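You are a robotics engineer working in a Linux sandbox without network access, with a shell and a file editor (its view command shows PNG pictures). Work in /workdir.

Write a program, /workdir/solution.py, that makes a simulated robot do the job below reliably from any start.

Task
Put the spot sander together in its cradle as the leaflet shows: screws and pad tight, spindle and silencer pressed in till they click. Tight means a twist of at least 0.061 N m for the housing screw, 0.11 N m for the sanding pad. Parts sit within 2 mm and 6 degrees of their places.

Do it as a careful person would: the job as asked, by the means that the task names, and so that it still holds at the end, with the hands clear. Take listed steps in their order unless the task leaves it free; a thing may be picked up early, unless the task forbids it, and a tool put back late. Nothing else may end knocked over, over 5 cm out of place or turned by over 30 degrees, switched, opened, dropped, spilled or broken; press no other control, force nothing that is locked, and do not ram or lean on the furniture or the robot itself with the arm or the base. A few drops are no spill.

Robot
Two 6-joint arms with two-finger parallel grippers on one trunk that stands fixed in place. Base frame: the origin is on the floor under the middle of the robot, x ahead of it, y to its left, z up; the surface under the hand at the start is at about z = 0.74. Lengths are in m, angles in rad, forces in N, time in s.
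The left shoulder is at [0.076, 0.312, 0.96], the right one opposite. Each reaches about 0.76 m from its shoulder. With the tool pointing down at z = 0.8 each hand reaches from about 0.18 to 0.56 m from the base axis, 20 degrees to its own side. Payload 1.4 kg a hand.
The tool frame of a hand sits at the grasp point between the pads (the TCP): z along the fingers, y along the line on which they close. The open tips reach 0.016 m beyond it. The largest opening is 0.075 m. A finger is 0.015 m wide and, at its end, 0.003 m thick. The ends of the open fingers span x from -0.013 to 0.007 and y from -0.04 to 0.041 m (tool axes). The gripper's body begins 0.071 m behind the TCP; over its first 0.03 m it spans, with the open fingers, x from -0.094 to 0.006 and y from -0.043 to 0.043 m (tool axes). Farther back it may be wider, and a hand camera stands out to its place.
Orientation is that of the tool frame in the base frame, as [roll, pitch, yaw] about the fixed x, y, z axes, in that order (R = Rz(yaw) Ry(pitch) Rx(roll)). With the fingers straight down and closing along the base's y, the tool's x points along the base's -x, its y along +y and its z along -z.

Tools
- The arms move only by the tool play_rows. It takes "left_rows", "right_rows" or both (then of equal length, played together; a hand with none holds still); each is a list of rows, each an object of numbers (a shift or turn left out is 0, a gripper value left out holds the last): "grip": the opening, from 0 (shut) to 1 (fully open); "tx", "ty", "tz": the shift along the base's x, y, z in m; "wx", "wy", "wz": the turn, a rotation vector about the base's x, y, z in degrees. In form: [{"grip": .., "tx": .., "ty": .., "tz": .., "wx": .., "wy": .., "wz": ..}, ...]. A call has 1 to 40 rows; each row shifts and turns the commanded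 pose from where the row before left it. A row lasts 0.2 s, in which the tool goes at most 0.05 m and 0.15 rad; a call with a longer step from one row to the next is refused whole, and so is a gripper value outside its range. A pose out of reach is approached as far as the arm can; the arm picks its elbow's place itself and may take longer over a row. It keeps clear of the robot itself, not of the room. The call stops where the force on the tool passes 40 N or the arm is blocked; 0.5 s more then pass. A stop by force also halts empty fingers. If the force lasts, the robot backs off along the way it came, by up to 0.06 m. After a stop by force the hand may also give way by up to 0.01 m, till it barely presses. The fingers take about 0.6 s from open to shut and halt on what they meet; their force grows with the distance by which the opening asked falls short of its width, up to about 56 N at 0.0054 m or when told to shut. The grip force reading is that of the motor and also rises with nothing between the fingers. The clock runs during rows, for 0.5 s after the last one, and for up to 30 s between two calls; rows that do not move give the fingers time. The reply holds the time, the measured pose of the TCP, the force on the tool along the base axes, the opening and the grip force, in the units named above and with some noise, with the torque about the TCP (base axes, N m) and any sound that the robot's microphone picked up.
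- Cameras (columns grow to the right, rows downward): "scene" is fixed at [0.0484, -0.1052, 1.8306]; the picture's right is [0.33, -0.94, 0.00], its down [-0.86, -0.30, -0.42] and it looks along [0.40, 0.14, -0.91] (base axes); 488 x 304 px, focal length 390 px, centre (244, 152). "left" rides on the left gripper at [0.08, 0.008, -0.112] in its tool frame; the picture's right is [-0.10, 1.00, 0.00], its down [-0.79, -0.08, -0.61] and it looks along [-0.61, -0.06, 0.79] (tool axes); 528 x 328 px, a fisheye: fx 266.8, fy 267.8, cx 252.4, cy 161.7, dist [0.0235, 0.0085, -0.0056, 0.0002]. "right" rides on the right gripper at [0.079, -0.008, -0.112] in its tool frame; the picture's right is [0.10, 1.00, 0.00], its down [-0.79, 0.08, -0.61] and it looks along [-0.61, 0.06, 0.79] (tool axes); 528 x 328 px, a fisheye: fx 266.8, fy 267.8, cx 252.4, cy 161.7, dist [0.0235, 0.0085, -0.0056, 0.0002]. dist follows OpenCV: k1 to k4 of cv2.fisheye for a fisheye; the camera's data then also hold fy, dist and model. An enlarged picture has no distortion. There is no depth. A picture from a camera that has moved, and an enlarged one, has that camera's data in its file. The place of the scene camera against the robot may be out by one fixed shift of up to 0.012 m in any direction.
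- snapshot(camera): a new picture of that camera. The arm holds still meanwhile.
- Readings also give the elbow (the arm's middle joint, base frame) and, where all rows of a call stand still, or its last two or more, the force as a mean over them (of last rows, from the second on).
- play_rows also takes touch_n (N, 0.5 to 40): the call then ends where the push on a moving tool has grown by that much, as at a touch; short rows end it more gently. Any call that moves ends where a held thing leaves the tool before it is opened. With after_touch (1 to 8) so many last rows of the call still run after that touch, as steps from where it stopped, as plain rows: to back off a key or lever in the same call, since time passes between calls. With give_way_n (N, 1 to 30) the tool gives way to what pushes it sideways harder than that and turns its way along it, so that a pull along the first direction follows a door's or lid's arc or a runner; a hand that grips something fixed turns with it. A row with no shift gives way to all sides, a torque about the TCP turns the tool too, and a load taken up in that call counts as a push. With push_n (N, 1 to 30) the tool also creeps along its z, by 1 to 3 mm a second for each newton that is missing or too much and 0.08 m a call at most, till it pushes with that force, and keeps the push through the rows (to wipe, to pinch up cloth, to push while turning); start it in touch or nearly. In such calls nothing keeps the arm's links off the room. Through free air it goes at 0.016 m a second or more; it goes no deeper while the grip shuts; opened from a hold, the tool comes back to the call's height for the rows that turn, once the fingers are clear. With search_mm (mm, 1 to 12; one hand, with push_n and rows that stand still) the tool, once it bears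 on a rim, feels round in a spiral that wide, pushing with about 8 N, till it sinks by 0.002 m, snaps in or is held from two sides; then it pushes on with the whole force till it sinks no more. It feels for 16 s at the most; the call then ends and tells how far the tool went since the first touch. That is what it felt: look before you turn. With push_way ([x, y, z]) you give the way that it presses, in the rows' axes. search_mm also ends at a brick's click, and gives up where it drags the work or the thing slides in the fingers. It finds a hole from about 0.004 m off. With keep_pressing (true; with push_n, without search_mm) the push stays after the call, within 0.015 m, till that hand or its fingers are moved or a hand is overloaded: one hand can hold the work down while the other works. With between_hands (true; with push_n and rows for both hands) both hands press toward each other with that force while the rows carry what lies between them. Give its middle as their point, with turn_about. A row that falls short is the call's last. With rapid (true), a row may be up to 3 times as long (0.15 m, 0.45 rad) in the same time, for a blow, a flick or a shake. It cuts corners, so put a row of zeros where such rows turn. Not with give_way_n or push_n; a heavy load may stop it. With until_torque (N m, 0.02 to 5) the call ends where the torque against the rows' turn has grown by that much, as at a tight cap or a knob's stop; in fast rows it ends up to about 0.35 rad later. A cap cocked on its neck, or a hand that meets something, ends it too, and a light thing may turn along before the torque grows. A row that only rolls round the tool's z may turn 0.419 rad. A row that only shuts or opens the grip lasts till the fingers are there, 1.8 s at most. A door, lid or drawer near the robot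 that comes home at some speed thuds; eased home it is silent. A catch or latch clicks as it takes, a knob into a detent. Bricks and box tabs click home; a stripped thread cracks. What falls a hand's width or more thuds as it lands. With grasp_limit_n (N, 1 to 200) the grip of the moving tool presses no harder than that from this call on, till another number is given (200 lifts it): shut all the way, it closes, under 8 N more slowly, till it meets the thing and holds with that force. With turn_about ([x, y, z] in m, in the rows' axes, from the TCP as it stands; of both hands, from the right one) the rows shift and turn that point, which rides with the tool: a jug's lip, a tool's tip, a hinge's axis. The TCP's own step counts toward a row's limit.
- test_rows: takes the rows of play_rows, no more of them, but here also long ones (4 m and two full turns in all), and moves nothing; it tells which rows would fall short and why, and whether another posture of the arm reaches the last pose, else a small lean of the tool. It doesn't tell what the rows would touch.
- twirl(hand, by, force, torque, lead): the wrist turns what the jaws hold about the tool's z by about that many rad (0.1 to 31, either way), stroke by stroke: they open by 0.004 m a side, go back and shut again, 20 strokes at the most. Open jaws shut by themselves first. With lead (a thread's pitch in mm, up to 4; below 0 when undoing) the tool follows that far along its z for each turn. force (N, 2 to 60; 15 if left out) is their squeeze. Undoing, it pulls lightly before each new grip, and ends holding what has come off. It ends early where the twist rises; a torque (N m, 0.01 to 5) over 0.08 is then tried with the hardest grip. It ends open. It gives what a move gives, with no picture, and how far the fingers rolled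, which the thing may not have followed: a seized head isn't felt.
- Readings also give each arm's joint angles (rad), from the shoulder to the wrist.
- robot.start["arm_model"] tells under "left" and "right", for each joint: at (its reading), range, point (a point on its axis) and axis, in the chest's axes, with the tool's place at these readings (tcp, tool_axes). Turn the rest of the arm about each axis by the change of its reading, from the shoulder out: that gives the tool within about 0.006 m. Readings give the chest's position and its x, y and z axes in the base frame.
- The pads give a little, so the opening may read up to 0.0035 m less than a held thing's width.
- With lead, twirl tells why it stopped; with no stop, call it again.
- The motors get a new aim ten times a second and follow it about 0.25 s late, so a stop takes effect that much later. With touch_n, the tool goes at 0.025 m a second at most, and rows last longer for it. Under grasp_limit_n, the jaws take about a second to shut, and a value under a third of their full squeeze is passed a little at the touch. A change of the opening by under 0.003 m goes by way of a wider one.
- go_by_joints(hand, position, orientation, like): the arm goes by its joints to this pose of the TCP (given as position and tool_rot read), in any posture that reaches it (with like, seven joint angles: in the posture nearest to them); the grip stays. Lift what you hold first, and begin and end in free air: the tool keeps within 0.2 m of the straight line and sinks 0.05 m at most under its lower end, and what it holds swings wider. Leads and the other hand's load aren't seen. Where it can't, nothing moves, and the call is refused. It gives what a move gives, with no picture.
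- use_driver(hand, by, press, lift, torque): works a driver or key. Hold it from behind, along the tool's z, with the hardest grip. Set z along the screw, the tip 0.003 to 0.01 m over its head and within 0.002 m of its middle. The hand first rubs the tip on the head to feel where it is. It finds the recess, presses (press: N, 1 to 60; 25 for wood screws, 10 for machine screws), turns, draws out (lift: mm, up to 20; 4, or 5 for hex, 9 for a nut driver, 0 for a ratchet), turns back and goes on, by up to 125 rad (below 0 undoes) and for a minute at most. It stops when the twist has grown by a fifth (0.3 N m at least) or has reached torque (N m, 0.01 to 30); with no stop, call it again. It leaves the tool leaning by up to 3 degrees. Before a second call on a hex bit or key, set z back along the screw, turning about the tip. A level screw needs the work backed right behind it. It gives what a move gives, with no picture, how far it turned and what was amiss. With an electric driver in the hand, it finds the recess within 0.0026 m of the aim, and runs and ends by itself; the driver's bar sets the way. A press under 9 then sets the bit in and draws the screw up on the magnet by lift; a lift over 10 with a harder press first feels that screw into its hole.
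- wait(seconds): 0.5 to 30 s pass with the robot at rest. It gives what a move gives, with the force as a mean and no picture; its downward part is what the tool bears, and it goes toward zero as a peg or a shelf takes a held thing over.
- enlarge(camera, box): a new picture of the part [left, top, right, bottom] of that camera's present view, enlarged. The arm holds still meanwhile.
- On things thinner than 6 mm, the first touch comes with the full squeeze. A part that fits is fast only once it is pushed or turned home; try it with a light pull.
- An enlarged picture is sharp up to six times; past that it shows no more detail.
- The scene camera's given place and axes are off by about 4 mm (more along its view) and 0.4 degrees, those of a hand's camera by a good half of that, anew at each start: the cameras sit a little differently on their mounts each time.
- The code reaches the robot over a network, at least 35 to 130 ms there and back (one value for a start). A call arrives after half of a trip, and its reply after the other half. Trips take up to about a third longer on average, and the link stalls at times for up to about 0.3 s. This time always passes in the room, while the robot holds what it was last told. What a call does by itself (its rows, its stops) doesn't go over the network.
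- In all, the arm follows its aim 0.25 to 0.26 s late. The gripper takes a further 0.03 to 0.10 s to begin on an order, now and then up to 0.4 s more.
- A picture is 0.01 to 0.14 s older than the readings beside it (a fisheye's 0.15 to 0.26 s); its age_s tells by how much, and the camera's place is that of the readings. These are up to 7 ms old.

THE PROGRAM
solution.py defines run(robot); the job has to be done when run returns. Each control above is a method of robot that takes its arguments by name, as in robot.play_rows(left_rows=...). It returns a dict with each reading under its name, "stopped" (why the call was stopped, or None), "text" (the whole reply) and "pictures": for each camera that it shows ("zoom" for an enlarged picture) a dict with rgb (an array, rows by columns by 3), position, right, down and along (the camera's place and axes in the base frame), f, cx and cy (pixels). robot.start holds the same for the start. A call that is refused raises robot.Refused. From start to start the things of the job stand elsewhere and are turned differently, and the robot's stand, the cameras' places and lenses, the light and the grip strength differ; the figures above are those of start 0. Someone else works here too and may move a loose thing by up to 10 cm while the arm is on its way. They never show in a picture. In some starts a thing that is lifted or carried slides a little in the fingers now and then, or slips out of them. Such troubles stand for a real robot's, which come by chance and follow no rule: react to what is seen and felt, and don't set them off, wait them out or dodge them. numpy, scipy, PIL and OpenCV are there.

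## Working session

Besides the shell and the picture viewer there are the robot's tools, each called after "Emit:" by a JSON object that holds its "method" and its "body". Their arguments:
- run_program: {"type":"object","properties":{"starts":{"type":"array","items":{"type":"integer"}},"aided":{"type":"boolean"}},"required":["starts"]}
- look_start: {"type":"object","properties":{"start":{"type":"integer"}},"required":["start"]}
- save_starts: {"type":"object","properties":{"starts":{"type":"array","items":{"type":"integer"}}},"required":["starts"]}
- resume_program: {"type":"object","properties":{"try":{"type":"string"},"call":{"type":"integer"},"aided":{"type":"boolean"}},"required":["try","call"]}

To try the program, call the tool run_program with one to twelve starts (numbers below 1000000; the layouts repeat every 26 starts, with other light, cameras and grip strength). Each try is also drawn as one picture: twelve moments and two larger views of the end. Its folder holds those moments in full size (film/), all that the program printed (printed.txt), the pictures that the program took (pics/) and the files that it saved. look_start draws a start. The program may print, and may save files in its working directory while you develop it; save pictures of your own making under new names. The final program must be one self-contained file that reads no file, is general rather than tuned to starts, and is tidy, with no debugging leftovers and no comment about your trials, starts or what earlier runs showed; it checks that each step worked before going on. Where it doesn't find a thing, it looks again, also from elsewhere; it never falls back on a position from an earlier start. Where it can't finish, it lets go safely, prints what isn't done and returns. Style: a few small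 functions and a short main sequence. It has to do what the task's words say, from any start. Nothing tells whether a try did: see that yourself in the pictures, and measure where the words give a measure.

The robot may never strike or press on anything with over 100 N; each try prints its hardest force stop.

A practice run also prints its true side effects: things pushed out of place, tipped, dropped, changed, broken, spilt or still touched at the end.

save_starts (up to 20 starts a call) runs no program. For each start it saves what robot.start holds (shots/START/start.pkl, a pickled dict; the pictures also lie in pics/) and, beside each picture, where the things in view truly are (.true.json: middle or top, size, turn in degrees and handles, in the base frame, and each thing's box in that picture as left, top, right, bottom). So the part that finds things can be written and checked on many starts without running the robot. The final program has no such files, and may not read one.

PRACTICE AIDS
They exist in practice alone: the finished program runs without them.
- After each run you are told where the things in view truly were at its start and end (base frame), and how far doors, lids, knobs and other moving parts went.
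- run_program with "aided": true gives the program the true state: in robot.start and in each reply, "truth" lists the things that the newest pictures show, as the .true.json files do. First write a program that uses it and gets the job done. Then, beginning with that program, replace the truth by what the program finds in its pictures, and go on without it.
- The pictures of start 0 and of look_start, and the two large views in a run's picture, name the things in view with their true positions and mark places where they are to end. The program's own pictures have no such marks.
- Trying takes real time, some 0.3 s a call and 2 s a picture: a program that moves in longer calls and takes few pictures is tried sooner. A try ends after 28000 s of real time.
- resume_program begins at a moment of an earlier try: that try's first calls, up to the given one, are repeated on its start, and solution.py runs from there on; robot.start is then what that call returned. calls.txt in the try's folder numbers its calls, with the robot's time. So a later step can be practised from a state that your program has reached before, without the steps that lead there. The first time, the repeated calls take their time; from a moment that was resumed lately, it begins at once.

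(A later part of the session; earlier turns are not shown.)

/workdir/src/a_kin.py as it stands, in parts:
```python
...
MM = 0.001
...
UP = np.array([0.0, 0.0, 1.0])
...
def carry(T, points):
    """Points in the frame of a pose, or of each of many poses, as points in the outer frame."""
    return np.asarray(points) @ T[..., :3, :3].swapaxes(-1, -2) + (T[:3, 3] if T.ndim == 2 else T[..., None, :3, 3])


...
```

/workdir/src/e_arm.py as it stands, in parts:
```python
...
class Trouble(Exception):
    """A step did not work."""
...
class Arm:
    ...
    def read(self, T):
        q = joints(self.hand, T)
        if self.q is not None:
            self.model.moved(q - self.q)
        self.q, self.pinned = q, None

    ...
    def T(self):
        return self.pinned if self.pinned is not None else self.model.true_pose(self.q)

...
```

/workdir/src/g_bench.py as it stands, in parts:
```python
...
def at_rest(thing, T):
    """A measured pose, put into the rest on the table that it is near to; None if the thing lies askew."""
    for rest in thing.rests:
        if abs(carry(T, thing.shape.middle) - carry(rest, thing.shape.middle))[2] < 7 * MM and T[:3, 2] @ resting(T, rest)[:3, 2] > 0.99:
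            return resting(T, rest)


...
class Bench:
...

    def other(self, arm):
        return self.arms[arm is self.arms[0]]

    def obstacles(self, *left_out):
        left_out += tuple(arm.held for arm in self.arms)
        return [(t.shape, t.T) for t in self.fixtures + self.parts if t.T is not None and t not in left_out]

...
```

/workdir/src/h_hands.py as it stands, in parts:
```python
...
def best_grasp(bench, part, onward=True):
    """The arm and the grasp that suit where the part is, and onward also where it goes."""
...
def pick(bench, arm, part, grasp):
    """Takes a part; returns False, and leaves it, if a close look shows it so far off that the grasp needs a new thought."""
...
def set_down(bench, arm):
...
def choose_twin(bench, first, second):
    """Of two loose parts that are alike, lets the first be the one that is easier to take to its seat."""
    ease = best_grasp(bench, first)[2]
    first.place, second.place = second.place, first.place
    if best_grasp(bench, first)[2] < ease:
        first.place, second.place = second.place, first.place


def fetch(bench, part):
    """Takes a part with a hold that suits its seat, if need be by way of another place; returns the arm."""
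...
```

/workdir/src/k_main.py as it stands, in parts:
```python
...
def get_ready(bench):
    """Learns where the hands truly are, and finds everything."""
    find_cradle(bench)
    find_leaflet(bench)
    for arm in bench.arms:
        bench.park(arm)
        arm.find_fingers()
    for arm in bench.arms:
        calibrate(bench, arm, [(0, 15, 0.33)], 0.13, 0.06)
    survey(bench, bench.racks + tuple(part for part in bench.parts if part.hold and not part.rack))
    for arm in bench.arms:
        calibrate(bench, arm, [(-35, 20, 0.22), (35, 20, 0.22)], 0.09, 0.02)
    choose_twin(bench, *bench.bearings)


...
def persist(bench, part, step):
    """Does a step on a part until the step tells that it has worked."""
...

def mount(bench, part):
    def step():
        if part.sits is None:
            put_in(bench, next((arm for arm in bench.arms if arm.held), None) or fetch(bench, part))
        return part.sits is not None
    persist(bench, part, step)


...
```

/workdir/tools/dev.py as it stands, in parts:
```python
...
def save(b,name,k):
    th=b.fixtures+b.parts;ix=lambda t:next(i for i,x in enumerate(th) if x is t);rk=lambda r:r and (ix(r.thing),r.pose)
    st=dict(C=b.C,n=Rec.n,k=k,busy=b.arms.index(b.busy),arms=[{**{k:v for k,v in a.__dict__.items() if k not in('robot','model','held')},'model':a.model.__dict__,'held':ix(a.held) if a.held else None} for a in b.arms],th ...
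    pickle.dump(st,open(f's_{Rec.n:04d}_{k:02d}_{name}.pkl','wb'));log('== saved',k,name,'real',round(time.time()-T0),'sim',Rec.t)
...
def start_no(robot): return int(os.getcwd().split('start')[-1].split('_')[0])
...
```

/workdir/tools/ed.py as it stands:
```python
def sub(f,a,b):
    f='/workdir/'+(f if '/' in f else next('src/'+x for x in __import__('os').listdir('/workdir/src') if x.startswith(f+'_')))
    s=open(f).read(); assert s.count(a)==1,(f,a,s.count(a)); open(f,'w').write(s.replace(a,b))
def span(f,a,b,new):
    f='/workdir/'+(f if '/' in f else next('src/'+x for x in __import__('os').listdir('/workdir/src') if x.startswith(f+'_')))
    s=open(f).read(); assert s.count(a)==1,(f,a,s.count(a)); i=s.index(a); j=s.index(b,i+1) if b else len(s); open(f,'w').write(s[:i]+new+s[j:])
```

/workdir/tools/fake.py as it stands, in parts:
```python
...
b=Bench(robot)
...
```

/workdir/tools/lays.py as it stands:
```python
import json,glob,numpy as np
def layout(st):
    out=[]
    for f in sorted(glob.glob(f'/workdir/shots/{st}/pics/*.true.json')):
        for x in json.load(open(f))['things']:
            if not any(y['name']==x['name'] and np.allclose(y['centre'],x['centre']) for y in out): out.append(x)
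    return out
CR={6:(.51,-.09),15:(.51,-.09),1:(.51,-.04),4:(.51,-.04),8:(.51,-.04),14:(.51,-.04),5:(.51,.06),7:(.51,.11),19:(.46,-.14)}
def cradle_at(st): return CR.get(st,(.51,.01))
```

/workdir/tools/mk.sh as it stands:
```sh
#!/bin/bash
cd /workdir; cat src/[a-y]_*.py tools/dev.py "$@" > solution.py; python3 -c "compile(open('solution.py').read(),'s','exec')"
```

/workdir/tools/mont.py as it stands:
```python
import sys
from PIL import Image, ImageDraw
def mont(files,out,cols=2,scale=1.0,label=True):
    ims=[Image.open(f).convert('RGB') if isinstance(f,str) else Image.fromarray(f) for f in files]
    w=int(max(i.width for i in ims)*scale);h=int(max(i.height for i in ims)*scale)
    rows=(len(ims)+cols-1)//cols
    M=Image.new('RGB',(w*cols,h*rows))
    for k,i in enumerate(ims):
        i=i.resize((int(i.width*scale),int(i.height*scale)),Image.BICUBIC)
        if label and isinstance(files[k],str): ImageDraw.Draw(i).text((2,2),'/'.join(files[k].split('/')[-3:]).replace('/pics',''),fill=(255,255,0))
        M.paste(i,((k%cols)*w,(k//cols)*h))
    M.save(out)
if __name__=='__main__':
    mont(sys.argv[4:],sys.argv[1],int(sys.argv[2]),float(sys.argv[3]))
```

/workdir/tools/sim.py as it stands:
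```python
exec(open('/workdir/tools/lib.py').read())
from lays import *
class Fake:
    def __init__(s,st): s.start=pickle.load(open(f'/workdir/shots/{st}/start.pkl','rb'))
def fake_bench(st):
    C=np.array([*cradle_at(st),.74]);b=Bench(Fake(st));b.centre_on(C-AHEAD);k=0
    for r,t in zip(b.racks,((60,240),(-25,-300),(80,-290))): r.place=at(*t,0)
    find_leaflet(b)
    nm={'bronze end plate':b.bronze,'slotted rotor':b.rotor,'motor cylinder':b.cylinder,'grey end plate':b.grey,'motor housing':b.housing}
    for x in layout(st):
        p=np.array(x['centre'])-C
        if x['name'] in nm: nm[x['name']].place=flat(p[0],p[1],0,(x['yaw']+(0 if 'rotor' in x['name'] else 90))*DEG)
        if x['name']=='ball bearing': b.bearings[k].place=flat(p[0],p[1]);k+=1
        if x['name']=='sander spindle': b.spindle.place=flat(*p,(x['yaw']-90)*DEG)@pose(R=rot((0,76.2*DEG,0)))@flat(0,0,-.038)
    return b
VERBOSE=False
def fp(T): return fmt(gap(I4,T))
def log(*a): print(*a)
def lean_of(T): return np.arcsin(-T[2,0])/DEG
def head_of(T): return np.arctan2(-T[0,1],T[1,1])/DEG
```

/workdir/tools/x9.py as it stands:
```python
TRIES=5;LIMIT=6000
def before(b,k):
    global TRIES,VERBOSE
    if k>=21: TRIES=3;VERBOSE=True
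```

```bash
cd /workdir; sed -n 1,152p src/j_survey.py | sed -n '45,152p'; sed -n 160,190p src/g_bench.py
```

```text
    """The best few fits of a group that lies, in one of its rests, somewhere in these cells.
    A disc is not looked for edge-on, since any straight edge would then do."""
    shape, eye, guesses, blockers = group[0][0], view.T[:3, 3], [], view.blockers
    view.blockers = []
    for rest in rests:
        middle = carry(rest, shape.middle)
        middle[2] = max(middle[2], 0.8 * carry(rest, shape.high * UP)[2])
        for turn in np.arange(0, 360, 12) * DEG if rest[2, 2] < 0.99 else (0,):
            for cell in cells:
                T, p = flat(*cell[:2], 0, turn) @ shifted(rest, -middle * [1, 1, 0]), np.array([*cell[:2], middle[2]])
                if len(group) > 1 or shape.high[2] > shape.high[0] or unit(eye - p) @ T[:3, 2] > 0.45:
                    score, shift = best_shifts(view, group, T, 0.55 * CELL * view.f / carry(inv(view.T), p)[2])[0]
                    ray = view.rays(view.pixels(p) + shift)
                    moved = eye + ray * (p[2] - eye[2]) / ray[2]
                    guesses.append((score, moved, shifted(T, moved - p)))
    view.blockers, fits, taken = blockers, [], []
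    for _, p, T in sorted(guesses, key=lambda guess: -guess[0]):
        if len(fits) < count and sum(np.linalg.norm(p - other) < 0.02 for other in taken) < 1 + (T[2, 2] < 0.99) + (slack > 4):
            found = search(view, group, T, doubt((10, 10, 3 * slack), (slack, slack, 8)), 0.006, period, 0.6)
            view.blockers, shown = [], found.count
            shown /= max(len(view.edges(group, found.T, -1e9)), 1)
            view.blockers = blockers
            fits.append((found.match * min(shown + 0.3, 1), found.T if slack > 4 else resting(found.T, T)))
            taken.append(p)
    return fits


def find_cradle(bench):
    """Puts the bench frame on the cradle, as the scene camera shows it or else a hand's."""
    def scene():
        picture = bench.robot.start['pictures']['scene']
        view = View(picture)
        half = min(0.3 * view.f / np.linalg.norm(AHEAD - view.T[:3, 3]), view.size.min() / 2)
        middle = np.clip(view.pixels(AHEAD), half, view.size - half)
        view = View(bench.robot.enlarge(camera='scene', box=np.r_[middle - half, middle + half].tolist())['pictures']['zoom'])
        view.T = shifted(view.T, -AHEAD)
        cells = CELLS + TABLE * UP - AHEAD
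        return view, cells[view.inside(view.pixels(cells), 0)]
    group = [(thing.shape, thing.T) for thing in bench.sander()]
    for lookout in (None, *LOOKOUTS[4:8]):
        view, cells = overview(bench, lookout, False) if lookout else scene()
        match, T = max(spot(view, group, [np.eye(4)], 0, cells, 4 if lookout else 1, 24), key=lambda found: found[0], default=(0, None))
        log('cradle', match, fp(T))
        if match > (0.45 if lookout else 0.66):
            return bench.centre_on(T[:3, 3])
    raise Trouble('the cradle is not to be seen')


def find_leaflet(bench):
    """Places the leaflet, a white A3 sheet that leans back behind the cradle, where the scene picture shows its rim best."""
    view = View(bench.robot.start['pictures']['scene'])
    view.T = shifted(view.T, bench.arms[0].model.base)
    white = view.tone.min(2)

    def rim(inset):
        corners = np.array([(1, 1), (1, -1), (-1, -1), (-1, 1)]) * (np.array([0.1485, 0.21]) - inset) + [0.1485, 0]
        up, across = np.vstack(np.linspace(corners, np.roll(corners, 1, 0), 16, endpoint=False)).T
        return np.c_[up * np.sin(30 * DEG), across, up * np.cos(30 * DEG)]
    best = np.array([0.2, 0, 0])
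    for reach, steps in (((0.15, 0.3, 0.42), (25, 49, 17)), ((0.012, 0.012, 0.05), (9, 9, 9))):
        places = best + np.stack(np.meshgrid(*map(np.linspace, np.negative(reach), reach, steps)), -1).reshape(-1, 3)
        poses = np.array([flat(x, y, 0, yaw) for x, y, yaw in places])
        inner, outer = (view.pixels(carry(poses, rim(inset))) for inset in (0.007, -0.007))
        step = np.clip(view.sample(white, inner) - view.sample(white, outer), -0.4, 0.4) * view.inside(outer, 0)
        best = places[step.mean(1).argmax()]
    bench.leaflet.place = flat(*best[:2], 0, best[2])
    log('leaflet', step.mean(1).max(), fp(bench.leaflet.T))


def is_free(bench, thing, T):
    """Whether a thing could lie at T without reaching into another."""
    middle = thing.shape.middle
    core = [(*(middle[:2] + polar(0.5 * thing.shape.high[0], a)), z, 0) for a in range(0, 360, 60) for z in (middle[2], 3 * MM)]
    return clearance(T[None], np.array(core), bench.obstacles(thing))[0] > 0


def askew(part):
    """The ways in which a fallen part may lie on other things, or lean on them."""
    radius, middle = part.shape.high[0] / MM, part.shape.middle[2] / MM
    return [shifted(rest, height * UP) for rest in part.rests for height in (0.015, 0.042, 0.07)] + [
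        lying(tilt, middle, radius * np.sin(tilt * DEG) + middle * np.cos(tilt * DEG) + 3) for tilt in range(15, 91, 15)]


def survey(bench, things, near=None):
    """Finds these racks and loose parts, from one lookout after another, the nearest to a given point first."""
    lookouts, sightings = LOOKOUTS, []
    if near is not None:
        lookouts = sorted(lookouts, key=lambda lookout: np.hypot(*(near - bench.arms[0].model.base)[:2] - lookout[:2]))
    for thing in things:
        thing.place = None
    for k, lookout in enumerate(lookouts):
        view, cells = overview(bench, lookout)
        view.blockers = view.blockers + [(shape, T, 1.5 * MM) for shape, T in bench.obstacles()]
        for thing in {thing.shape: thing for thing in things if thing.place is None}.values():
            group = thing.group + [(part.shape, part.rack.pose) for part in bench.standing_in(thing)[1:]]
            sightings += [(match, thing.shape, T) for match, T in spot(view, group, thing.rests, thing.period, cells)]
            if near is not None and max(sighting[0] for sighting in [(0,), *sightings]) < 0.7:
                found = spot(view, group, askew(thing), thing.period, cells, 8, 10)
                sightings += [(match - 0.04, thing.shape, T) for match, T in found if match > 0.6]
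        for match, shape, T in sorted(sightings, key=lambda sighting: -sighting[0]):
            thing = next((thing for thing in things if thing.shape is shape and thing.place is None), None)
            if thing and match > (0.62 if k < 3 else 0.5 if k < len(lookouts) - 1 else 0.42) and is_free(bench, thing, T):
                thing.place = T
                log('   found', k, thing.name, match, fp(T))
        missing = [thing.name for thing in things if thing.place is None]
        if not missing:
            return
    raise Trouble('not to be seen: ' + ', '.join(missing))
        return found

    def locate(self, arm, part, reach):
        """Measures where a part stands in its rack, or lies within reach of where it was; tells whether it showed."""
        if part.rack:
            return self.locate_in_rack(arm, part, reach)
        middle, tilt = carry(part.T, part.shape.middle), 6 if at_rest(part, part.T) is None else 3
        view = self.look(arm, middle, part.shape.radius + reach + 0.004, part)
        fits = []
        for turn in (0, 8, -8, 16, -16) if part.T[2, 2] < 0.9 else (0,):
            fits.append(search(view, part.group, turned(part.T, middle, turn * DEG), doubt(10, (tilt, tilt, 10)), reach, part.period, 0.7))
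            if fits[-1].match > 0.6:
                break
        found = max(fits, key=lambda found: found.match)
        if found.match > 0.5:
            rest = at_rest(part, found.T)
            part.place = found.T if rest is None else arm.learn(view, found, rest, doubt((100, 100, 0.2), (0.2, 0.2, 90)))
        return found.match > 0.5

    def locate_in_rack(self, arm, part, reach):
        rack, top = part.rack.thing, carry(part.T, part.shape.high * UP * 0.7)
        if rack is self.cradle:
            view = self.sight(arm, (top + 0.03 * UP) / 2, 0.07 + part.shape.high[0] / 2)
            found = self.refit(view, part, self.sander() + [part], doubt(2, (3, 3, 5)), 0.005)
        else:
            view = self.sight_on(arm, self.standing_in(rack), top, 0.055, reach, doubt((3, 3, 0.1), (0.1, 0.1, 0.5)))
            found = self.refit(view, part, self.standing_in(rack), doubt((0.6, 0.6, 0.15), 5 if part.shape is VANE else 2), 0.0025)
        log('   in rack', found.match, fmt(gap(part.T, found.T)), fp(rack.T))
        if found.match > 0.4:
            part.rack = Rack(rack, inv(rack.T) @ found.T)
        return found.match > 0.4
```

```bash
cd /workdir; r=runs/026_start21/pics; python3 tools/mont.py v/m.png 2 1.0 $r/018_zoom.png $r/019_zoom.png; python3 - <<'E'
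from PIL import Image
a=Image.open('/workdir/v/m.png');b=Image.open('/workdir/shots/21/pics/000_scene.png').convert('RGB').crop((270,185,326,241)).resize((a.height,a.height),Image.BICUBIC)
M=Image.new('RGB',(a.width+a.height,a.height));M.paste(a,(0,0));M.paste(b,(a.width,0));M.save('/workdir/v/m.png')
E
sed -n 1,44p src/j_survey.py; grep -n -A8 "^SPINDLE\|^def lying" src/*.py | cut -c1-170
```

```text
# ---------------------------------------------------------------- finding things on the table

CELL = 0.1
CELLS = np.array([(x, y, 0) for x in np.arange(0.28, 0.85, CELL) for y in np.arange(-0.65, 0.66, CELL)])
LOOKOUTS = [(x, y * side, distance, lean) for y in (0.27, 0.08, 0.46) for side in (1, -1)
            for x, distance, lean in ((0.38, 0.36, -5), (0.63, 0.44, 16))]


def from_above(views, middle, size=1200, pixel=0.6 * MM):
    """Views from one place of a camera, joined into one that looks straight down on the table round the middle."""
    eye = views[0].T[:3, 3]
    T = pose(eye, np.diag([1.0, -1.0, -1.0]))
    cx, cy = (eye - middle)[:2] * [1, -1] / pixel + size / 2
    lens = np.array([[eye[2] / pixel, 0, cx - 0.5], [0, eye[2] / pixel, cy - 0.5], [0, 0, 1]])
    rgb = np.full((size, size, 3), np.median(views[0].rgb, (0, 1)), np.uint8)
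    for view in views:
        own = np.array([[view.f, 0, view.centre[0]], [0, view.f, view.centre[1]], [0, 0, 1]])
        cv2.warpPerspective(view.rgb, own @ view.T[:3, :3].T @ T[:3, :3] @ np.linalg.inv(lens), (size, size), rgb,
                            cv2.INTER_LINEAR | cv2.WARP_INVERSE_MAP, cv2.BORDER_TRANSPARENT)
    joined = View(dict(rgb=rgb, f=lens[0, 0], cx=cx, cy=cy), T)
    joined.blockers = views[0].blockers
    return joined


def overview(bench, lookout, calibrated=True):
    """A hand's view of the table from one of the lookouts, and the cells of the table that it shows."""
    x, y, distance, lean = lookout
    arm = bench.arms[y < 0]
    middle = np.array([x, y, TABLE]) + arm.model.base
    bench.park(bench.other(arm))
    bench.travel(arm, bench.viewpoint(arm, middle, distance, 0, lean * DEG), 0)
    if calibrated:
        with suppress(Trouble):
            bench.sight(arm, radius=0.11, reach=0.015)
    width, height = arm.optics['size']
    views = [arm.enlarge(np.array([arm.optics['cx'] + k * 0.25 * width, 0]), 0.28 * height) for k in (-1, 1, 0)]
    cells = CELLS + TABLE * UP + arm.model.base
    shown = np.any([view.inside(view.pixels(cells), -60) for view in views], 0) & (np.abs(cells - middle).max(1) < 0.36)
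    return from_above(views, middle), cells[shown]


def spot(view, group, rests, period, cells, slack=1, count=4):
src/c_models.py:90:SPINDLE = Shape().disc(6.09, 4, 60.3, rims=()).disc(4, 0, 4, rims=(), wall=False).disc(19.8, 60.3, 75.9, rims=(0,))
src/c_models.py:91:SPINDLE.ring(19.5, 75.9).bore(4.85, 67, 75.9)
src/c_models.py-92-SILENCER = Shape(1).disc(5, 0, 9.1, rims=(0,)).disc(8.05, 9.1, 13.1).disc(7, 13.1, 28, rims=(1,))
src/c_models.py-93-PAD = Shape(2).disc(4, 0, 14.5, rims=()).disc(31, 14.5, 26.9)
src/c_models.py-94-
src/c_models.py-95-
src/c_models.py-96-# ---------------------------------------------------------------- the hand, in the tool frame
src/c_models.py-97-
src/c_models.py-98-FINGER_SECTIONS = np.array([(16, 5.6, -4.5, 2.2), (3, 6.9, -14.6, 4.6), (-12, 7.6, -26, 7), (-25, 8.2, -37, 11.5),
src/c_models.py-99-                            (-45, 9.2, -58, 19), (-60, 10, -94, 23)])
--
src/f_plan.py:29:def lying(tilt, middle, height):
src/f_plan.py-30-    """The rest of a long part that lies tilted that much, with the point that far up its axis at that height (mm)."""
src/f_plan.py-31-    return pose(height * MM * UP, rot((0, tilt * DEG, 0))) @ flat(0, 0, -middle * MM)
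src/f_plan.py-32-
src/f_plan.py-33-
src/f_plan.py-34-def grasps_for(low, leans=LEANS, headings=HEADINGS, inset=0):
src/f_plan.py-35-    """Tool poses in a part's frame, by lean and heading; the part's axis crosses the pads near their lowest corner."""
src/f_plan.py-36-    def grasp(heading, lean):
src/f_plan.py-37-        aside = 2.8 * MM * np.clip(lean / (25 * DEG), -1, 1)
```

View /workdir/v/m.png

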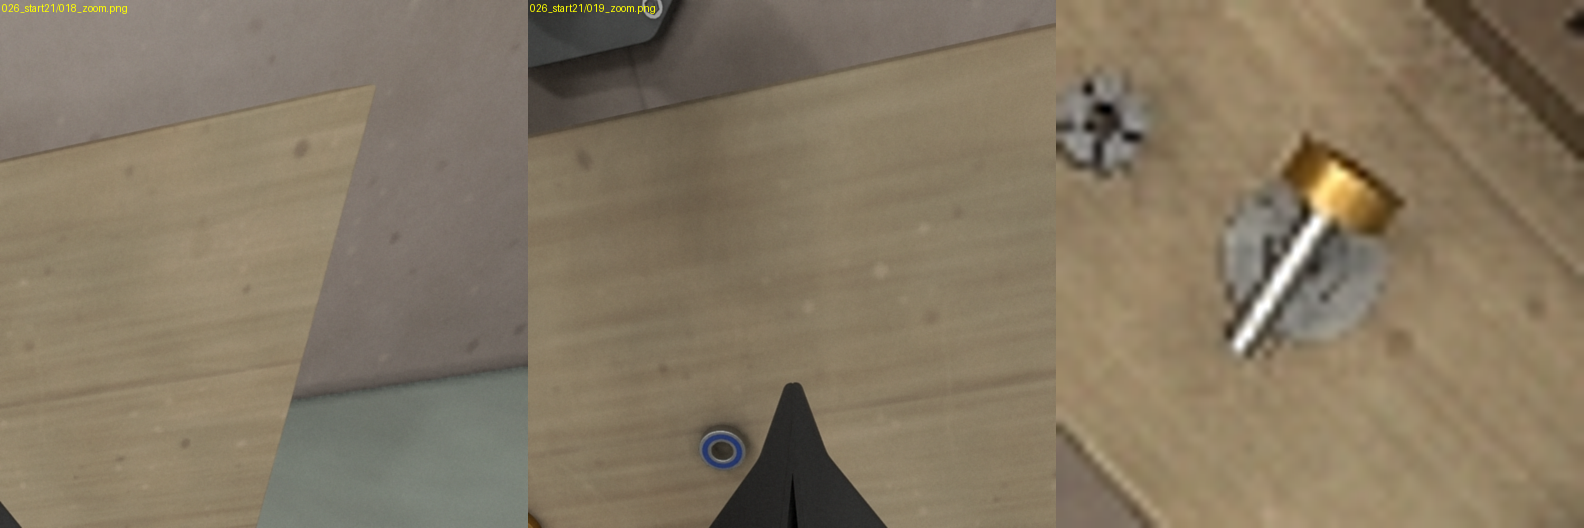

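```bash
cd /workdir; cat > /tmp/e.py <<'E'
exec(open('/workdir/tools/ed.py').read())
sub('j','''    """Whether a thing could lie at T without reaching into another."""
    middle = thing.shape.middle
''','''    """Whether a thing could lie at T without reaching into another. The spindle may lie across a plate."""
    middle, plates = thing.shape.middle, [bench.bronze, bench.grey]
    crossed = plates if thing is bench.spindle else [bench.spindle] * (thing in plates)
''')
sub('j','bench.obstacles(thing))[0] > 0','bench.obstacles(thing, *crossed))[0] > 0')
sub('g','''    def other(self, arm):''','''    def lies_on_another(self, part):
        loose = [p for p in self.parts if p.sits is None and not p.rack]
        axis = carry(part.T, np.linspace(0, part.shape.high[2], 7)[:, None] * UP)
        offsets = [(axis - carry(p.T, p.shape.middle), p.shape.high[0]) for p in loose if p is not part]
        return part in loose and any(off[3, 2] > 4 * MM and np.hypot(*off.T[:2]).min() < 0.9 * radius for off, radius in offsets)

    def other(self, arm):''')
sub('g','''            rest = at_rest(part, found.T)
''','''            rest = None if self.lies_on_another(part) else at_rest(part, found.T)
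''')
sub('k','''def mount(bench, part):''','''def unstack(bench):
    """Lays aside each part that lies on another."""
    def step():
        if bench.lies_on_another(part):
            arm, grasp, ease = best_grasp(bench, part, onward=False)
            if ease == -np.inf:
                raise Trouble(f'no hand can lay the {part.name} aside')
            if pick(bench, arm, part, grasp):
                set_down(bench, arm)
        return not bench.lies_on_another(part)
    for part in bench.parts:
        persist(bench, part, step)


def mount(bench, part):''')
sub('k','    choose_twin(bench, *bench.bearings)\n','    unstack(bench)\n    choose_twin(bench, *bench.bearings)\n')
sub('k','"""Learns where the hands truly are, and finds everything."""','"""Learns where the hands truly are, finds everything and frees what is covered."""')
sub('tools/lays.py','CR={6:','CR={21:(.51,-.09),22:(.51,-.04),24:(.51,-.04),6:')
E
python3 /tmp/e.py; tools/mk.sh tools/x9.py; sed -n 13,20p tools/sim.py | cut -c1-250; sed -n '31,200p' tools/fake.py | grep -n "survey\|get_ready\|steps" | cut -c1-220
(for s in 20 21 22; do echo "== $s $(timeout 150 python3 tools/fake.py $s 2>&1 | grep -E "TROUBLE|FAILED|Error|^sim|##### (spindle|cyl)" | cut -c1-90 | tr '\n' '|')"; done) & (for s in 25 24 23; do echo "== $s $(timeout 150 python3 tools/fake.py $s 2>&1 | grep -E "TROUBLE|FAILED|Error|^sim|##### (spindle|cyl)" | cut -c1-90| tr '\n' '|')"; done); wait
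```

```text
        if x['name']=='ball bearing': b.bearings[k].place=flat(p[0],p[1]);k+=1
        if x['name']=='sander spindle': b.spindle.place=flat(*p,(x['yaw']-90)*DEG)@pose(R=rot((0,76.2*DEG,0)))@flat(0,0,-.038)
    return b
VERBOSE=False
def fp(T): return fmt(gap(I4,T))
def log(*a): print(*a)
def lean_of(T): return np.arcsin(-T[2,0])/DEG
def head_of(T): return np.arctan2(-T[0,1],T[1,1])/DEG
58:for k,(name,step) in enumerate(steps_of(b)):
== 25 ##### cylinder left ease -inf direct False lean -30.0|##### cylinder left ease 0.96 direct True lean 18.0|##### cylinder left ease 0.96 direct True lean 18.0|##### spindle left ease -inf direct False lean -78.0|##### spindle left ease 0.32 direct True lean 42.0|##### spindle left ease 0.32 direct True lean 42.0|sim 1442 off: []|
== 20 ##### cylinder left ease 1.09 direct True lean 18.0|##### spindle right ease -0.44 direct False lean -54.0|##### spindle left ease 0.32 direct True lean 42.0|sim 1469 off: []|
== 21 sim 61 off: ['first bearing', 'bronze plate', 'rotor', 'cylinder', 'vane', 'vane', 'vane',|
== 24 ##### cylinder left ease 0.56 direct False lean 24.0|##### cylinder right ease 1.03 direct True lean 18.0|##### spindle right ease 0.08 direct False lean -36.0|##### spindle left ease 0.32 direct True lean 42.0|sim 1508 off: []|
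== 22 ##### cylinder right ease -1.41 direct False lean 42.0|##### cylinder left ease 0.84 direct True lean 24.0|##### cylinder left ease 0.84 direct True lean 24.0|##### spindle right ease -1.1 direct False lean -72.0|##### spindle left ease 0.31 direct True lean 42.0|sim 1476 off: []|
== 23 ##### cylinder left ease 1.03 direct True lean 18.0|##### spindle right ease -0.61 direct False lean -60.0|##### spindle left ease 0.32 direct True lean 42.0|##### spindle left ease 0.32 direct True lean 42.0|sim 1433 off: []|
```

```bash
cd /workdir; sed -n '82,100p' tools/fake.py | cut -c1-220; timeout 100 python3 tools/fake.py 21 2>&1 | tail -8 | cut -c1-160; sed -n '/^def guarded/,$p;/^def job/,/^def guarded/p' tools/dev.py | cut -c1-200 | head -40
```

```text
    if group[0][0] is CRADLE: return [(.9,pose(C-AHEAD))]
    return [(.9,x.true) for x in W.parts+W.fixtures if x.shape is group[0][0] and not x.on and len(cells) and np.abs(cells-x.true[:3,3])[:,:2].max(1).min()<.06 and any(abs(r[2,2]-x.true[2,2])<.1 and abs(r[2,3]-x.true[2,3
def truths(*a): pass
def log(*a):
    if str(a[0]).startswith(('##','TROU','   rotor','   better','   hard','   regrip','   clicked')): print(*[round(float(x),2) if isinstance(x,(float,np.floating)) else x for x in a])
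b=Bench(robot)
for k,(name,step) in enumerate(steps_of(b)):
    try: step()
    except Trouble as t: print('STOPPED',k,name,t);break
clear_hands(b);print('sim',round(robot.t),'off:',[p.name for p in W.parts[1:] if not p.on or p.true[2,3]>seat_near(p,p.true)[2,3]+MM/2])
leaflet 0.33442414 [190.50 103.00 0.00 0.00 0.00 6.02]
   [world] few edges cradle 16
STOPPED 0 finding the parts not to be seen: spindle
sim 61 off: ['first bearing', 'bronze plate', 'rotor', 'cylinder', 'vane', 'vane', 'vane', 'vane', 'vane', 'grey plate', 'second bearing', 'housing', 'screw', '
def job(robot):
    if STATE: b,first=restore(robot)
    else: b,first=Bench(robot),0;b.C=origin(robot)
    steps=steps_of(b)
    for k in range(first,min(len(steps),LAST+1)):
        if skip(start_no(robot),k): continue
        try:
            log('=====',k,steps[k][0]);before(b,k);steps[k][1]()
            if k==0 and b.C is not None: errors(b,robot.start['truth'])
            if k: truths(b,steps[k][0])
            save(b,steps[k][0].split()[-1],k)
        except TimeoutError: raise
        except Exception as t:
            log('FAILED',k,t,'' if isinstance(t,Trouble) else trace());print('failed:',k,t)
            if k<5 or k in (10,12,19,21) or not GO_ON: break
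            clear_hands(b)
    clear_hands(b)
_from_above=from_above
def from_above(*a,**k):
    v=_from_above(*a,**k);cv2.imwrite(f'top{Rec.n:04d}.png',v.rgb[...,::-1]);DATA.append(('top',Rec.n,v.T.copy(),v.f,v.centre,a[1]));v.quiet=True
    return v
def lean_of(T): return np.arcsin(-T[2,0])/DEG
def head_of(T): return np.arctan2(-T[0,1],T[1,1])/DEG
def start_no(robot): return int(os.getcwd().split('start')[-1].split('_')[0])
def guarded(f):
def guarded(f):
    def run(robot):
        robot=Rec(robot)
        try: f(robot)
        except Exception: log(trace())
        log('END real',round(time.time()-T0),'cpu',round(time.process_time()),'sim',Rec.t);pickle.dump(DATA,open('data.pkl','wb'))
    return run
_correct=Calibration.correct
def correct(s,q,camera,seen,known,cov):
    DATA.append(('learn',s.hand,Rec.n,q.copy(),s.lash.copy(),camera.copy(),seen.T,seen.cov,seen.match,known.copy(),cov,s.x.copy()))
    return _correct(s,q,camera,seen,known,cov)
Calibration.correct=correct
run=guarded(job)
```

```bash
cd /workdir; sed -i 's/abs(r\[2,3\]-x.true\[2,3\])<[.0-9]*/abs(r[2,3]-x.true[2,3])<.012/' tools/fake.py; timeout 100 python3 tools/fake.py 21 2>&1 | grep -E "TROUBLE|STOPPED|Error|^sim|##### (spindle|grey)|better" | cut -c1-120; cat > tools/x11.py <<'E'
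TRIES=4;LIMIT=1100;LAST=5;VERBOSE=False
def skip(start,k): return 0<k<5 and start not in (22,25)
_steps=steps_of
def steps_of(b):
    s=_steps(b);n=start_no(None)
    part=b.grey if n==21 else b.spindle
    def step():
        fetch(b,part);set_down(b,b.busy);return True
    s[5]=('trying '+part.name,lambda:persist(b,part,step))
    return s
E
tools/mk.sh tools/x11.py
```

```text
   better place [(np.float64(0.1509313770791957), np.int64(120)), (np.float64(0.2868988547228667), np.int64(121)), (np.f
##### grey plate right ease 1.12 direct True lean 12.0
##### spindle left ease 0.32 direct False lean 42.0
   better place [(np.float64(0.5042674951935806), np.int64(183)), (np.float64(0.29433953587110073), np.int64(194)), (np.
##### spindle left ease 0.32 direct True lean 42.0
sim 1373 off: []
```

Emit:
{"method": "run_program", "body": {"starts": [21,22,25,23,24,47], "aided": true}}

```text
start 21: the program ran to its end; ended at 151 s after 70 calls; force stops 0; side effects: none; picture: runs/028_start21/film.png
truly, at the start (base frame, m): ball bearing middle [0.447, 0.207, 0.744], turned -46.0 degrees; ball bearing middle [0.411, -0.205, 0.744], turned 105.0 degrees; bronze end plate middle [0.489, 0.046, 0.744], turned -180.0 degrees; slotted rotor middle [0.349, -0.235, 0.751], turned -144.0 degrees; motor cylinder middle [0.401, -0.104, 0.75], turned 155.0 degrees; grey end plate middle [0.37, -0.316, 0.744], turned -41.0 degrees; motor housing middle [0.353, -0.483, 0.768], turned -104.0 degrees; housing screw middle [0.485, -0.29, 0.777], turned -90.0 degrees; housing screw middle [0.485, -0.322, 0.777], turned -90.0 degrees; housing screw middle [0.485, -0.354, 0.777], turned -90.0 degrees; sander spindle middle [0.364, -0.313, 0.761], turned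 103.0 degrees; exhaust silencer middle [0.485, -0.392, 0.79], turned -90.0 degrees; sanding pad middle [0.59, -0.335, 0.789], turned -90.0 degrees; tee handle hex key middle [0.589, -0.433, 0.806], turned -90.0 degrees
truly, at the end (base frame, m): ball bearing middle [0.447, 0.207, 0.744], turned -46.0 degrees; ball bearing middle [0.411, -0.205, 0.744], turned 105.0 degrees; bronze end plate middle [0.489, 0.046, 0.744], turned -180.0 degrees; slotted rotor middle [0.349, -0.235, 0.751], turned -144.0 degrees; motor cylinder middle [0.401, -0.104, 0.75], turned 155.0 degrees; rotor vane middle [0.57, 0.218, 0.757], turned 0.0 degrees; rotor vane middle [0.57, 0.184, 0.757], turned 0.0 degrees; rotor vane middle [0.57, 0.15, 0.757], turned 0.0 degrees; rotor vane middle [0.57, 0.116, 0.757], turned 0.0 degrees; rotor vane middle [0.57, 0.082, 0.757], turned 0.0 degrees; grey end plate middle [0.379, -0.313, 0.744], turned -78.0 degrees; motor housing middle [0.353, -0.483, 0.768], turned -104.0 degrees; housing screw middle [0.485, -0.29, 0.777], turned -90.0 degrees; housing screw middle [0.485, -0.322, 0.777], turned -90.0 degrees; housing screw middle [0.485, -0.354, 0.777], turned -90.0 degrees; sander spindle middle [0.358, 0.009, 0.754], turned 137.0 degrees

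start 22: the program ran to its end; ended at 380 s after 187 calls; force stops 0; side effects: none; picture: runs/028_start22/film.png
truly, at the start (base frame, m): ball bearing middle [0.509, 0.095, 0.744], turned 62.0 degrees; ball bearing middle [0.424, -0.056, 0.744], turned 178.0 degrees; bronze end plate middle [0.405, 0.117, 0.744], turned 90.0 degrees; slotted rotor middle [0.323, 0.077, 0.751], turned 56.0 degrees; motor cylinder middle [0.61, -0.051, 0.75], turned 158.0 degrees; grey end plate middle [0.381, -0.267, 0.744], turned -88.0 degrees; motor housing middle [0.404, -0.162, 0.768], turned -160.0 degrees; housing screw middle [0.485, -0.24, 0.777], turned -90.0 degrees; housing screw middle [0.485, -0.272, 0.777], turned -90.0 degrees; housing screw middle [0.485, -0.304, 0.777], turned -90.0 degrees; sander spindle middle [0.591, -0.195, 0.754], turned 12.0 degrees; exhaust silencer middle [0.485, -0.342, 0.79], turned -90.0 degrees; sanding pad middle [0.59, -0.285, 0.789], turned -90.0 degrees; tee handle hex key middle [0.589, -0.383, 0.806], turned -90.0 degrees; sander head middle [0.51, -0.079, 0.782], turned -90.0 degrees
truly, at the end (base frame, m): ball bearing middle [0.509, 0.095, 0.744], turned 62.0 degrees; ball bearing middle [0.511, -0.039, 0.779], turned 130.0 degrees; bronze end plate middle [0.51, -0.039, 0.782], turned -90.0 degrees; slotted rotor middle [0.51, -0.04, 0.795], turned -18.0 degrees; motor cylinder middle [0.51, -0.04, 0.796], turned -90.0 degrees; rotor vane middle [0.57, 0.268, 0.757], turned 0.0 degrees; rotor vane middle [0.57, 0.234, 0.757], turned 0.0 degrees; rotor vane middle [0.57, 0.2, 0.757], turned 0.0 degrees; rotor vane middle [0.57, 0.166, 0.757], turned 0.0 degrees; rotor vane middle [0.57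, 0.132, 0.757], turned 0.0 degrees; grey end plate middle [0.381, -0.267, 0.744], turned -88.0 degrees; motor housing middle [0.404, -0.162, 0.768], turned -160.0 degrees; housing screw middle [0.485, -0.24, 0.777], turned -90.0 degrees; housing screw middle [0.485, -0.272, 0.777], turned -90.0 degrees; housing screw middle [0.485, -0.304, 0.777], turned -90.0 degrees; sander spindle middle [0.321, 0.319, 0.754], turned 146.0 degrees

start 25: the program ran to its end; ended at 357 s after 202 calls; force stops 0; side effects: none; picture: runs/028_start25/film.png
truly, at the start (base frame, m): ball bearing middle [0.616, 0.32, 0.744], turned -180.0 degrees; ball bearing middle [0.377, -0.128, 0.744], turned 42.0 degrees; bronze end plate middle [0.364, 0.195, 0.744], turned -133.0 degrees; slotted rotor middle [0.378, 0.079, 0.751], turned -78.0 degrees; motor cylinder middle [0.758, 0.262, 0.75], turned -164.0 degrees; grey end plate middle [0.42, -0.024, 0.744], turned -168.0 degrees; motor housing middle [0.359, -0.329, 0.768], turned 87.0 degrees; housing screw middle [0.485, -0.19, 0.777], turned -90.0 degrees; housing screw middle [0.485, -0.222, 0.777], turned -90.0 degrees; housing screw middle [0.485, -0.254, 0.777], turned -90.0 degrees; sander spindle middle [0.6, -0.089, 0.754], turned 170.0 degrees; exhaust silencer middle [0.485, -0.292, 0.79], turned -90.0 degrees; sanding pad middle [0.59, -0.235, 0.789], turned -90.0 degrees; tee handle hex key middle [0.589, -0.333, 0.806], turned -90.0 degrees
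truly, at the end (base frame, m): ball bearing middle [0.509, 0.01, 0.779], turned 162.0 degrees; ball bearing middle [0.377, -0.128, 0.744], turned 42.0 degrees; bronze end plate middle [0.51, 0.01, 0.782], turned -90.0 degrees; slotted rotor middle [0.51, 0.01, 0.795], turned -18.0 degrees; motor cylinder middle [0.509, 0.01, 0.796], turned -90.0 degrees; rotor vane middle [0.57, 0.318, 0.757], turned 0.0 degrees; rotor vane middle [0.57, 0.284, 0.757], turned 0.0 degrees; rotor vane middle [0.57, 0.25, 0.757], turned 0.0 degrees; rotor vane middle [0.57, 0.216, 0.757], turned 0.0 degrees; rotor vane middle [0.57, 0.182, 0.757], turned 0.0 degrees; grey end plate middle [0.42, -0.024, 0.744], turned -168.0 degrees; motor housing middle [0.359, -0.329, 0.768], turned 87.0 degrees; housing screw middle [0.485, -0.19, 0.777], turned -90.0 degrees; housing screw middle [0.485, -0.222, 0.777], turned -90.0 degrees; housing screw middle [0.485, -0.254, 0.777], turned -90.0 degrees; sander spindle middle [0.325, 0.287, 0.754], turned 134.0 degrees
Setback: the fingers missed the first bearing.

start 23: the program ran to its end; ended at 177 s after 76 calls; force stops 0; side effects: none; picture: runs/028_start23/film.png
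truly, at the start (base frame, m): ball bearing middle [0.418, -0.026, 0.744], turned -169.0 degrees; ball bearing middle [0.593, -0.03, 0.744], turned 70.0 degrees; bronze end plate middle [0.474, 0.347, 0.744], turned 177.0 degrees; slotted rotor middle [0.358, 0.138, 0.751], turned 144.0 degrees; motor cylinder middle [0.517, 0.248, 0.75], turned -25.0 degrees; rotor vane middle [0.57, 0.318, 0.757], turned 0.0 degrees; rotor vane middle [0.57, 0.284, 0.757], turned 0.0 degrees; rotor vane middle [0.57, 0.25, 0.757], turned 0.0 degrees; grey end plate middle [0.387, -0.209, 0.744], turned 11.0 degrees; motor housing middle [0.598, -0.431, 0.768], turned -129.0 degrees; housing screw middle [0.485, -0.19, 0.777], turned -90.0 degrees; housing screw middle [0.485, -0.222, 0.777], turned -90.0 degrees; housing screw middle [0.485, -0.254, 0.777], turned -90.0 degrees; sander spindle middle [0.62, -0.131, 0.754], turned -9.0 degrees; exhaust silencer middle [0.485, -0.292, 0.79], turned -90.0 degrees; sanding pad middle [0.59, -0.235, 0.789], turned -90.0 degrees
truly, at the end (base frame, m): ball bearing middle [0.418, -0.026, 0.744], turned -169.0 degrees; ball bearing middle [0.593, -0.03, 0.744], turned 70.0 degrees; bronze end plate middle [0.474, 0.347, 0.744], turned 177.0 degrees; slotted rotor middle [0.358, 0.138, 0.751], turned 144.0 degrees; motor cylinder middle [0.517, 0.248, 0.75], turned -25.0 degrees; rotor vane middle [0.57, 0.318, 0.757], turned 0.0 degrees; rotor vane middle [0.57, 0.284, 0.757], turned 0.0 degrees; rotor vane middle [0.57, 0.25, 0.757], turned 0.0 degrees; rotor vane middle [0.57, 0.216, 0.757], turned 0.0 degrees; rotor vane middle [0.57, 0.182, 0.757], turned 0.0 degrees; grey end plate middle [0.387, -0.209, 0.744], turned 11.0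 degrees; motor housing middle [0.598, -0.431, 0.768], turned -129.0 degrees; housing screw middle [0.485, -0.19, 0.777], turned -90.0 degrees; housing screw middle [0.485, -0.222, 0.777], turned -90.0 degrees; housing screw middle [0.485, -0.254, 0.777], turned -90.0 degrees; sander spindle middle [0.315, -0.374, 0.754], turned 26.0 degrees

start 24: the program ran to its end; ended at 164 s after 70 calls; force stops 0; side effects: none; picture: runs/028_start24/film.png
truly, at the start (base frame, m): ball bearing middle [0.367, 0.011, 0.744], turned 143.0 degrees; ball bearing middle [0.64, 0.065, 0.744], turned 162.0 degrees; bronze end plate middle [0.651, 0.295, 0.744], turned -175.0 degrees; slotted rotor middle [0.42, 0.072, 0.751], turned 58.0 degrees; motor cylinder middle [0.437, 0.246, 0.75], turned 41.0 degrees; grey end plate middle [0.357, -0.208, 0.744], turned -73.0 degrees; motor housing middle [0.385, -0.379, 0.768], turned 67.0 degrees; housing screw middle [0.485, -0.24, 0.777], turned -90.0 degrees; housing screw middle [0.485, -0.272, 0.777], turned -90.0 degrees; housing screw middle [0.485, -0.304, 0.777], turned -90.0 degrees; sander spindle middle [0.61, -0.219, 0.754], turned -129.0 degrees; exhaust silencer middle [0.485, -0.342, 0.79], turned -90.0 degrees; sanding pad middle [0.59, -0.285, 0.789], turned -90.0 degrees; tee handle hex key middle [0.589, -0.383, 0.806], turned -90.0 degrees
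truly, at the end (base frame, m): ball bearing middle [0.367, 0.011, 0.744], turned 143.0 degrees; ball bearing middle [0.64, 0.065, 0.744], turned 162.0 degrees; bronze end plate middle [0.651, 0.295, 0.744], turned -175.0 degrees; slotted rotor middle [0.42, 0.072, 0.751], turned 58.0 degrees; motor cylinder middle [0.437, 0.246, 0.75], turned 41.0 degrees; rotor vane middle [0.57, 0.268, 0.757], turned 0.0 degrees; rotor vane middle [0.57, 0.234, 0.757], turned 0.0 degrees; rotor vane middle [0.57, 0.2, 0.757], turned 0.0 degrees; rotor vane middle [0.57, 0.166, 0.757], turned 0.0 degrees; rotor vane middle [0.57, 0.132, 0.757], turned 0.0 degrees; grey end plate middle [0.357, -0.208, 0.744], turned -73.0 degrees; motor housing middle [0.385, -0.379, 0.768], turned 67.0 degrees; housing screw middle [0.485, -0.24, 0.777], turned -90.0 degrees; housing screw middle [0.485, -0.272, 0.777], turned -90.0 degrees; housing screw middle [0.485, -0.304, 0.777], turned -90.0 degrees; sander spindle middle [0.319, 0.279, 0.754], turned 27.0 degrees

start 47: the program ran to its end; ended at 193 s after 84 calls; force stops 0; side effects: none; picture: runs/028_start47/film.png
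truly, at the start (base frame, m): ball bearing middle [0.447, 0.207, 0.744], turned -46.0 degrees; ball bearing middle [0.411, -0.205, 0.744], turned 105.0 degrees; bronze end plate middle [0.489, 0.046, 0.744], turned -180.0 degrees; slotted rotor middle [0.349, -0.235, 0.751], turned -144.0 degrees; motor cylinder middle [0.401, -0.104, 0.75], turned 155.0 degrees; grey end plate middle [0.37, -0.316, 0.744], turned -41.0 degrees; motor housing middle [0.353, -0.483, 0.768], turned -104.0 degrees; housing screw middle [0.485, -0.29, 0.777], turned -90.0 degrees; housing screw middle [0.485, -0.322, 0.777], turned -90.0 degrees; housing screw middle [0.485, -0.354, 0.777], turned -90.0 degrees; sander spindle middle [0.364, -0.313, 0.761], turned 103.0 degrees; exhaust silencer middle [0.485, -0.392, 0.79], turned -90.0 degrees; sanding pad middle [0.59, -0.335, 0.789], turned -90.0 degrees; tee handle hex key middle [0.589, -0.433, 0.806], turned -90.0 degrees
truly, at the end (base frame, m): ball bearing middle [0.447, 0.207, 0.744], turned -46.0 degrees; ball bearing middle [0.411, -0.205, 0.744], turned 105.0 degrees; bronze end plate middle [0.489, 0.046, 0.744], turned -180.0 degrees; slotted rotor middle [0.349, -0.235, 0.751], turned -144.0 degrees; motor cylinder middle [0.401, -0.104, 0.75], turned 155.0 degrees; rotor vane middle [0.57, 0.218, 0.757], turned 0.0 degrees; rotor vane middle [0.57, 0.184, 0.757], turned 0.0 degrees; rotor vane middle [0.57, 0.15, 0.757], turned 0.0 degrees; rotor vane middle [0.57, 0.082, 0.757], turned 0.0 degrees; grey end plate middle [0.37, -0.316, 0.744], turned -41.0 degrees; motor housing middle [0.353, -0.483, 0.768], turned -104.0 degrees; housing screw middle [0.485, -0.29, 0.777], turned -90.0 degrees; housing screw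 middle [0.485, -0.322, 0.777], turned -90.0 degrees; housing screw middle [0.485, -0.354, 0.777], turned -90.0 degrees; sander spindle middle [0.318, 0.309, 0.754], turned 46.0 degrees; exhaust silencer middle [0.485, -0.392, 0.79], turned -90.0 degrees
```

```bash
cd /workdir; for s in 21 47; do echo == $s; grep -E "found.*(grey|spind)|#####|located|held|TROUBLE|width" runs/028_start$s/log.txt | cut -c1-90 | head -8; done; for s in 22 23 24 25; do echo == $s; grep -E "found [3-9]|TROUBLE|##### (spin|cyl)" runs/028_start$s/log.txt | cut -c1-80; done; grep -B5 TROUBLE runs/028_start25/log.txt | cut -c1-100
```

```text
== 21
27    found 2 spindle 0.84 [-180.4 -232.4 4.9 -8.6 75.9 11.0]
27    found 2 grey plate 0.73 [-140.2 -226.6 0.0 0.0 0.0 49.9]
44    located [-3.0 -0.1 8.3 0.6 -2.6 0.5]
46    located [-0.0 0.4 0.3 -0.0 0.0 0.0]
49    width 39.6 in hand err [-0.5 -0.0 -0.4]
51    held [0.8] [-0.5 0.3 -1.2 -0.0 0.9 -0.0]
56 ##### grey plate right ease 1.12 direct True lean 12.0
58    located [0.4 -0.7 -0.0 -0.0 0.0 -0.5]
== 47
27    found 2 spindle 0.79 [-180.6 -232.2 4.9 -8.6 75.9 11.0]
27    found 2 grey plate 0.72 [-140.2 -226.4 0.0 0.0 0.0 49.7]
44    located [-3.3 -0.1 8.6 0.6 -2.6 0.5]
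46    located [-0.3 0.7 0.1 -0.1 -0.0 0.2]
48    width 39.6 in hand err [-0.3 -0.0 -0.3]
50    held [0.81] [-0.7 0.7 -1.4 -0.0 0.9 0.2]
55 ##### spindle left ease 0.32 direct False lean 42.0
57    located [4.4 -8.6 0.0 -0.0 0.0 -6.9]
== 22
32    found 3 pad rack 0.95 [80.4 -290.5 0.0 0.0 0.0 -0.0]
32    found 3 spindle 0.88 [73.2 -119.3 4.9 50.5 63.8 -64.4]
32    found 3 cylinder 0.75 [101.8 -9.8 0.0 -0.0 -0.0 -112.6]
122 ##### cylinder right ease -1.42 direct False lean 42.0
133 ##### cylinder left ease 0.85 direct True lean 24.0
160 ##### spindle right ease -1.13 direct False lean -72.0
172 ##### spindle left ease 0.32 direct True lean 42.0
== 23
40    found 3 pad rack 0.94 [81.0 -290.5 0.0 0.0 0.0 -0.1]
40    found 3 screw rack 0.86 [-24.2 -300.4 -0.0 0.0 0.0 -0.0]
40    found 3 housing 0.84 [89.2 -441.8 0.0 0.0 0.0 -39.3]
40    found 3 spindle 0.83 [117.2 -104.4 4.9 64.1 55.7 -81.7]
40    found 3 second bearing 0.66 [85.8 -38.9 0.0 0.0 0.0 0.0]
50 ##### spindle right ease -0.64 direct False lean -60.0
61 ##### spindle right ease 0.31 direct True lean 42.0
== 24
32    found 3 pad rack 0.96 [79.1 -290.4 0.0 0.0 0.0 -0.0]
32    found 3 spindle 0.82 [129.5 -200.5 4.9 -93.2 28.1 118.9]
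42 ##### spindle right ease 0.24 direct False lean -30.0
53 ##### spindle left ease 0.32 direct True lean 42.0
== 25
32    found 3 pad rack 0.95 [80.5 -290.3 0.0 0.0 0.0 -0.1]
32    found 3 spindle 0.87 [87.8 -134.9 4.9 -56.2 60.7 71.6]
32    found 3 screw rack 0.87 [-24.9 -300.3 -0.0 0.0 0.0 -0.0]
43    found 5 cylinder 0.78 [249.4 252.9 0.0 0.0 0.0 -73.1]
57 TROUBLE the fingers missed the first bearing
139 ##### cylinder left ease -inf direct False lean -30.0
150 ##### cylinder left ease 0.99 direct True lean 18.0
172 ##### spindle right ease -1.12 direct False lean 84.0
184 ##### spindle left ease 0.32 direct True lean 42.0
187 ##### spindle left ease 0.32 direct True lean 42.0
52 ERRORS first 0,0,0 | bronz 0,0,-0 | rotor 0,-0,-0 | cylin -1,-1,-1 | grey  -1,1,0 | secon 1,-0,0 
52 == saved 0 parts real 333 sim 106.5
52 ===== 1 fitting the first bearing
52 ##### first bearing left ease 0.69 direct True lean 18.0
55    located [-3.1 -0.6 -0.0 0.1 -0.1 -1.6]
57 TROUBLE the fingers missed the first bearing
```

```bash
cd /workdir; python3 tools/final.py; cp -r src old/src_029; cp solution.py old/solution_029.py; cat src/[a-y]_*.py | diff - solution.py | grep '^[<>]' | grep -v "^< *\(if .*: \)\?log(" | head
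```

```text
unused def run
undefined set()
2115 lines, longest 143
DUPLICATES []
```

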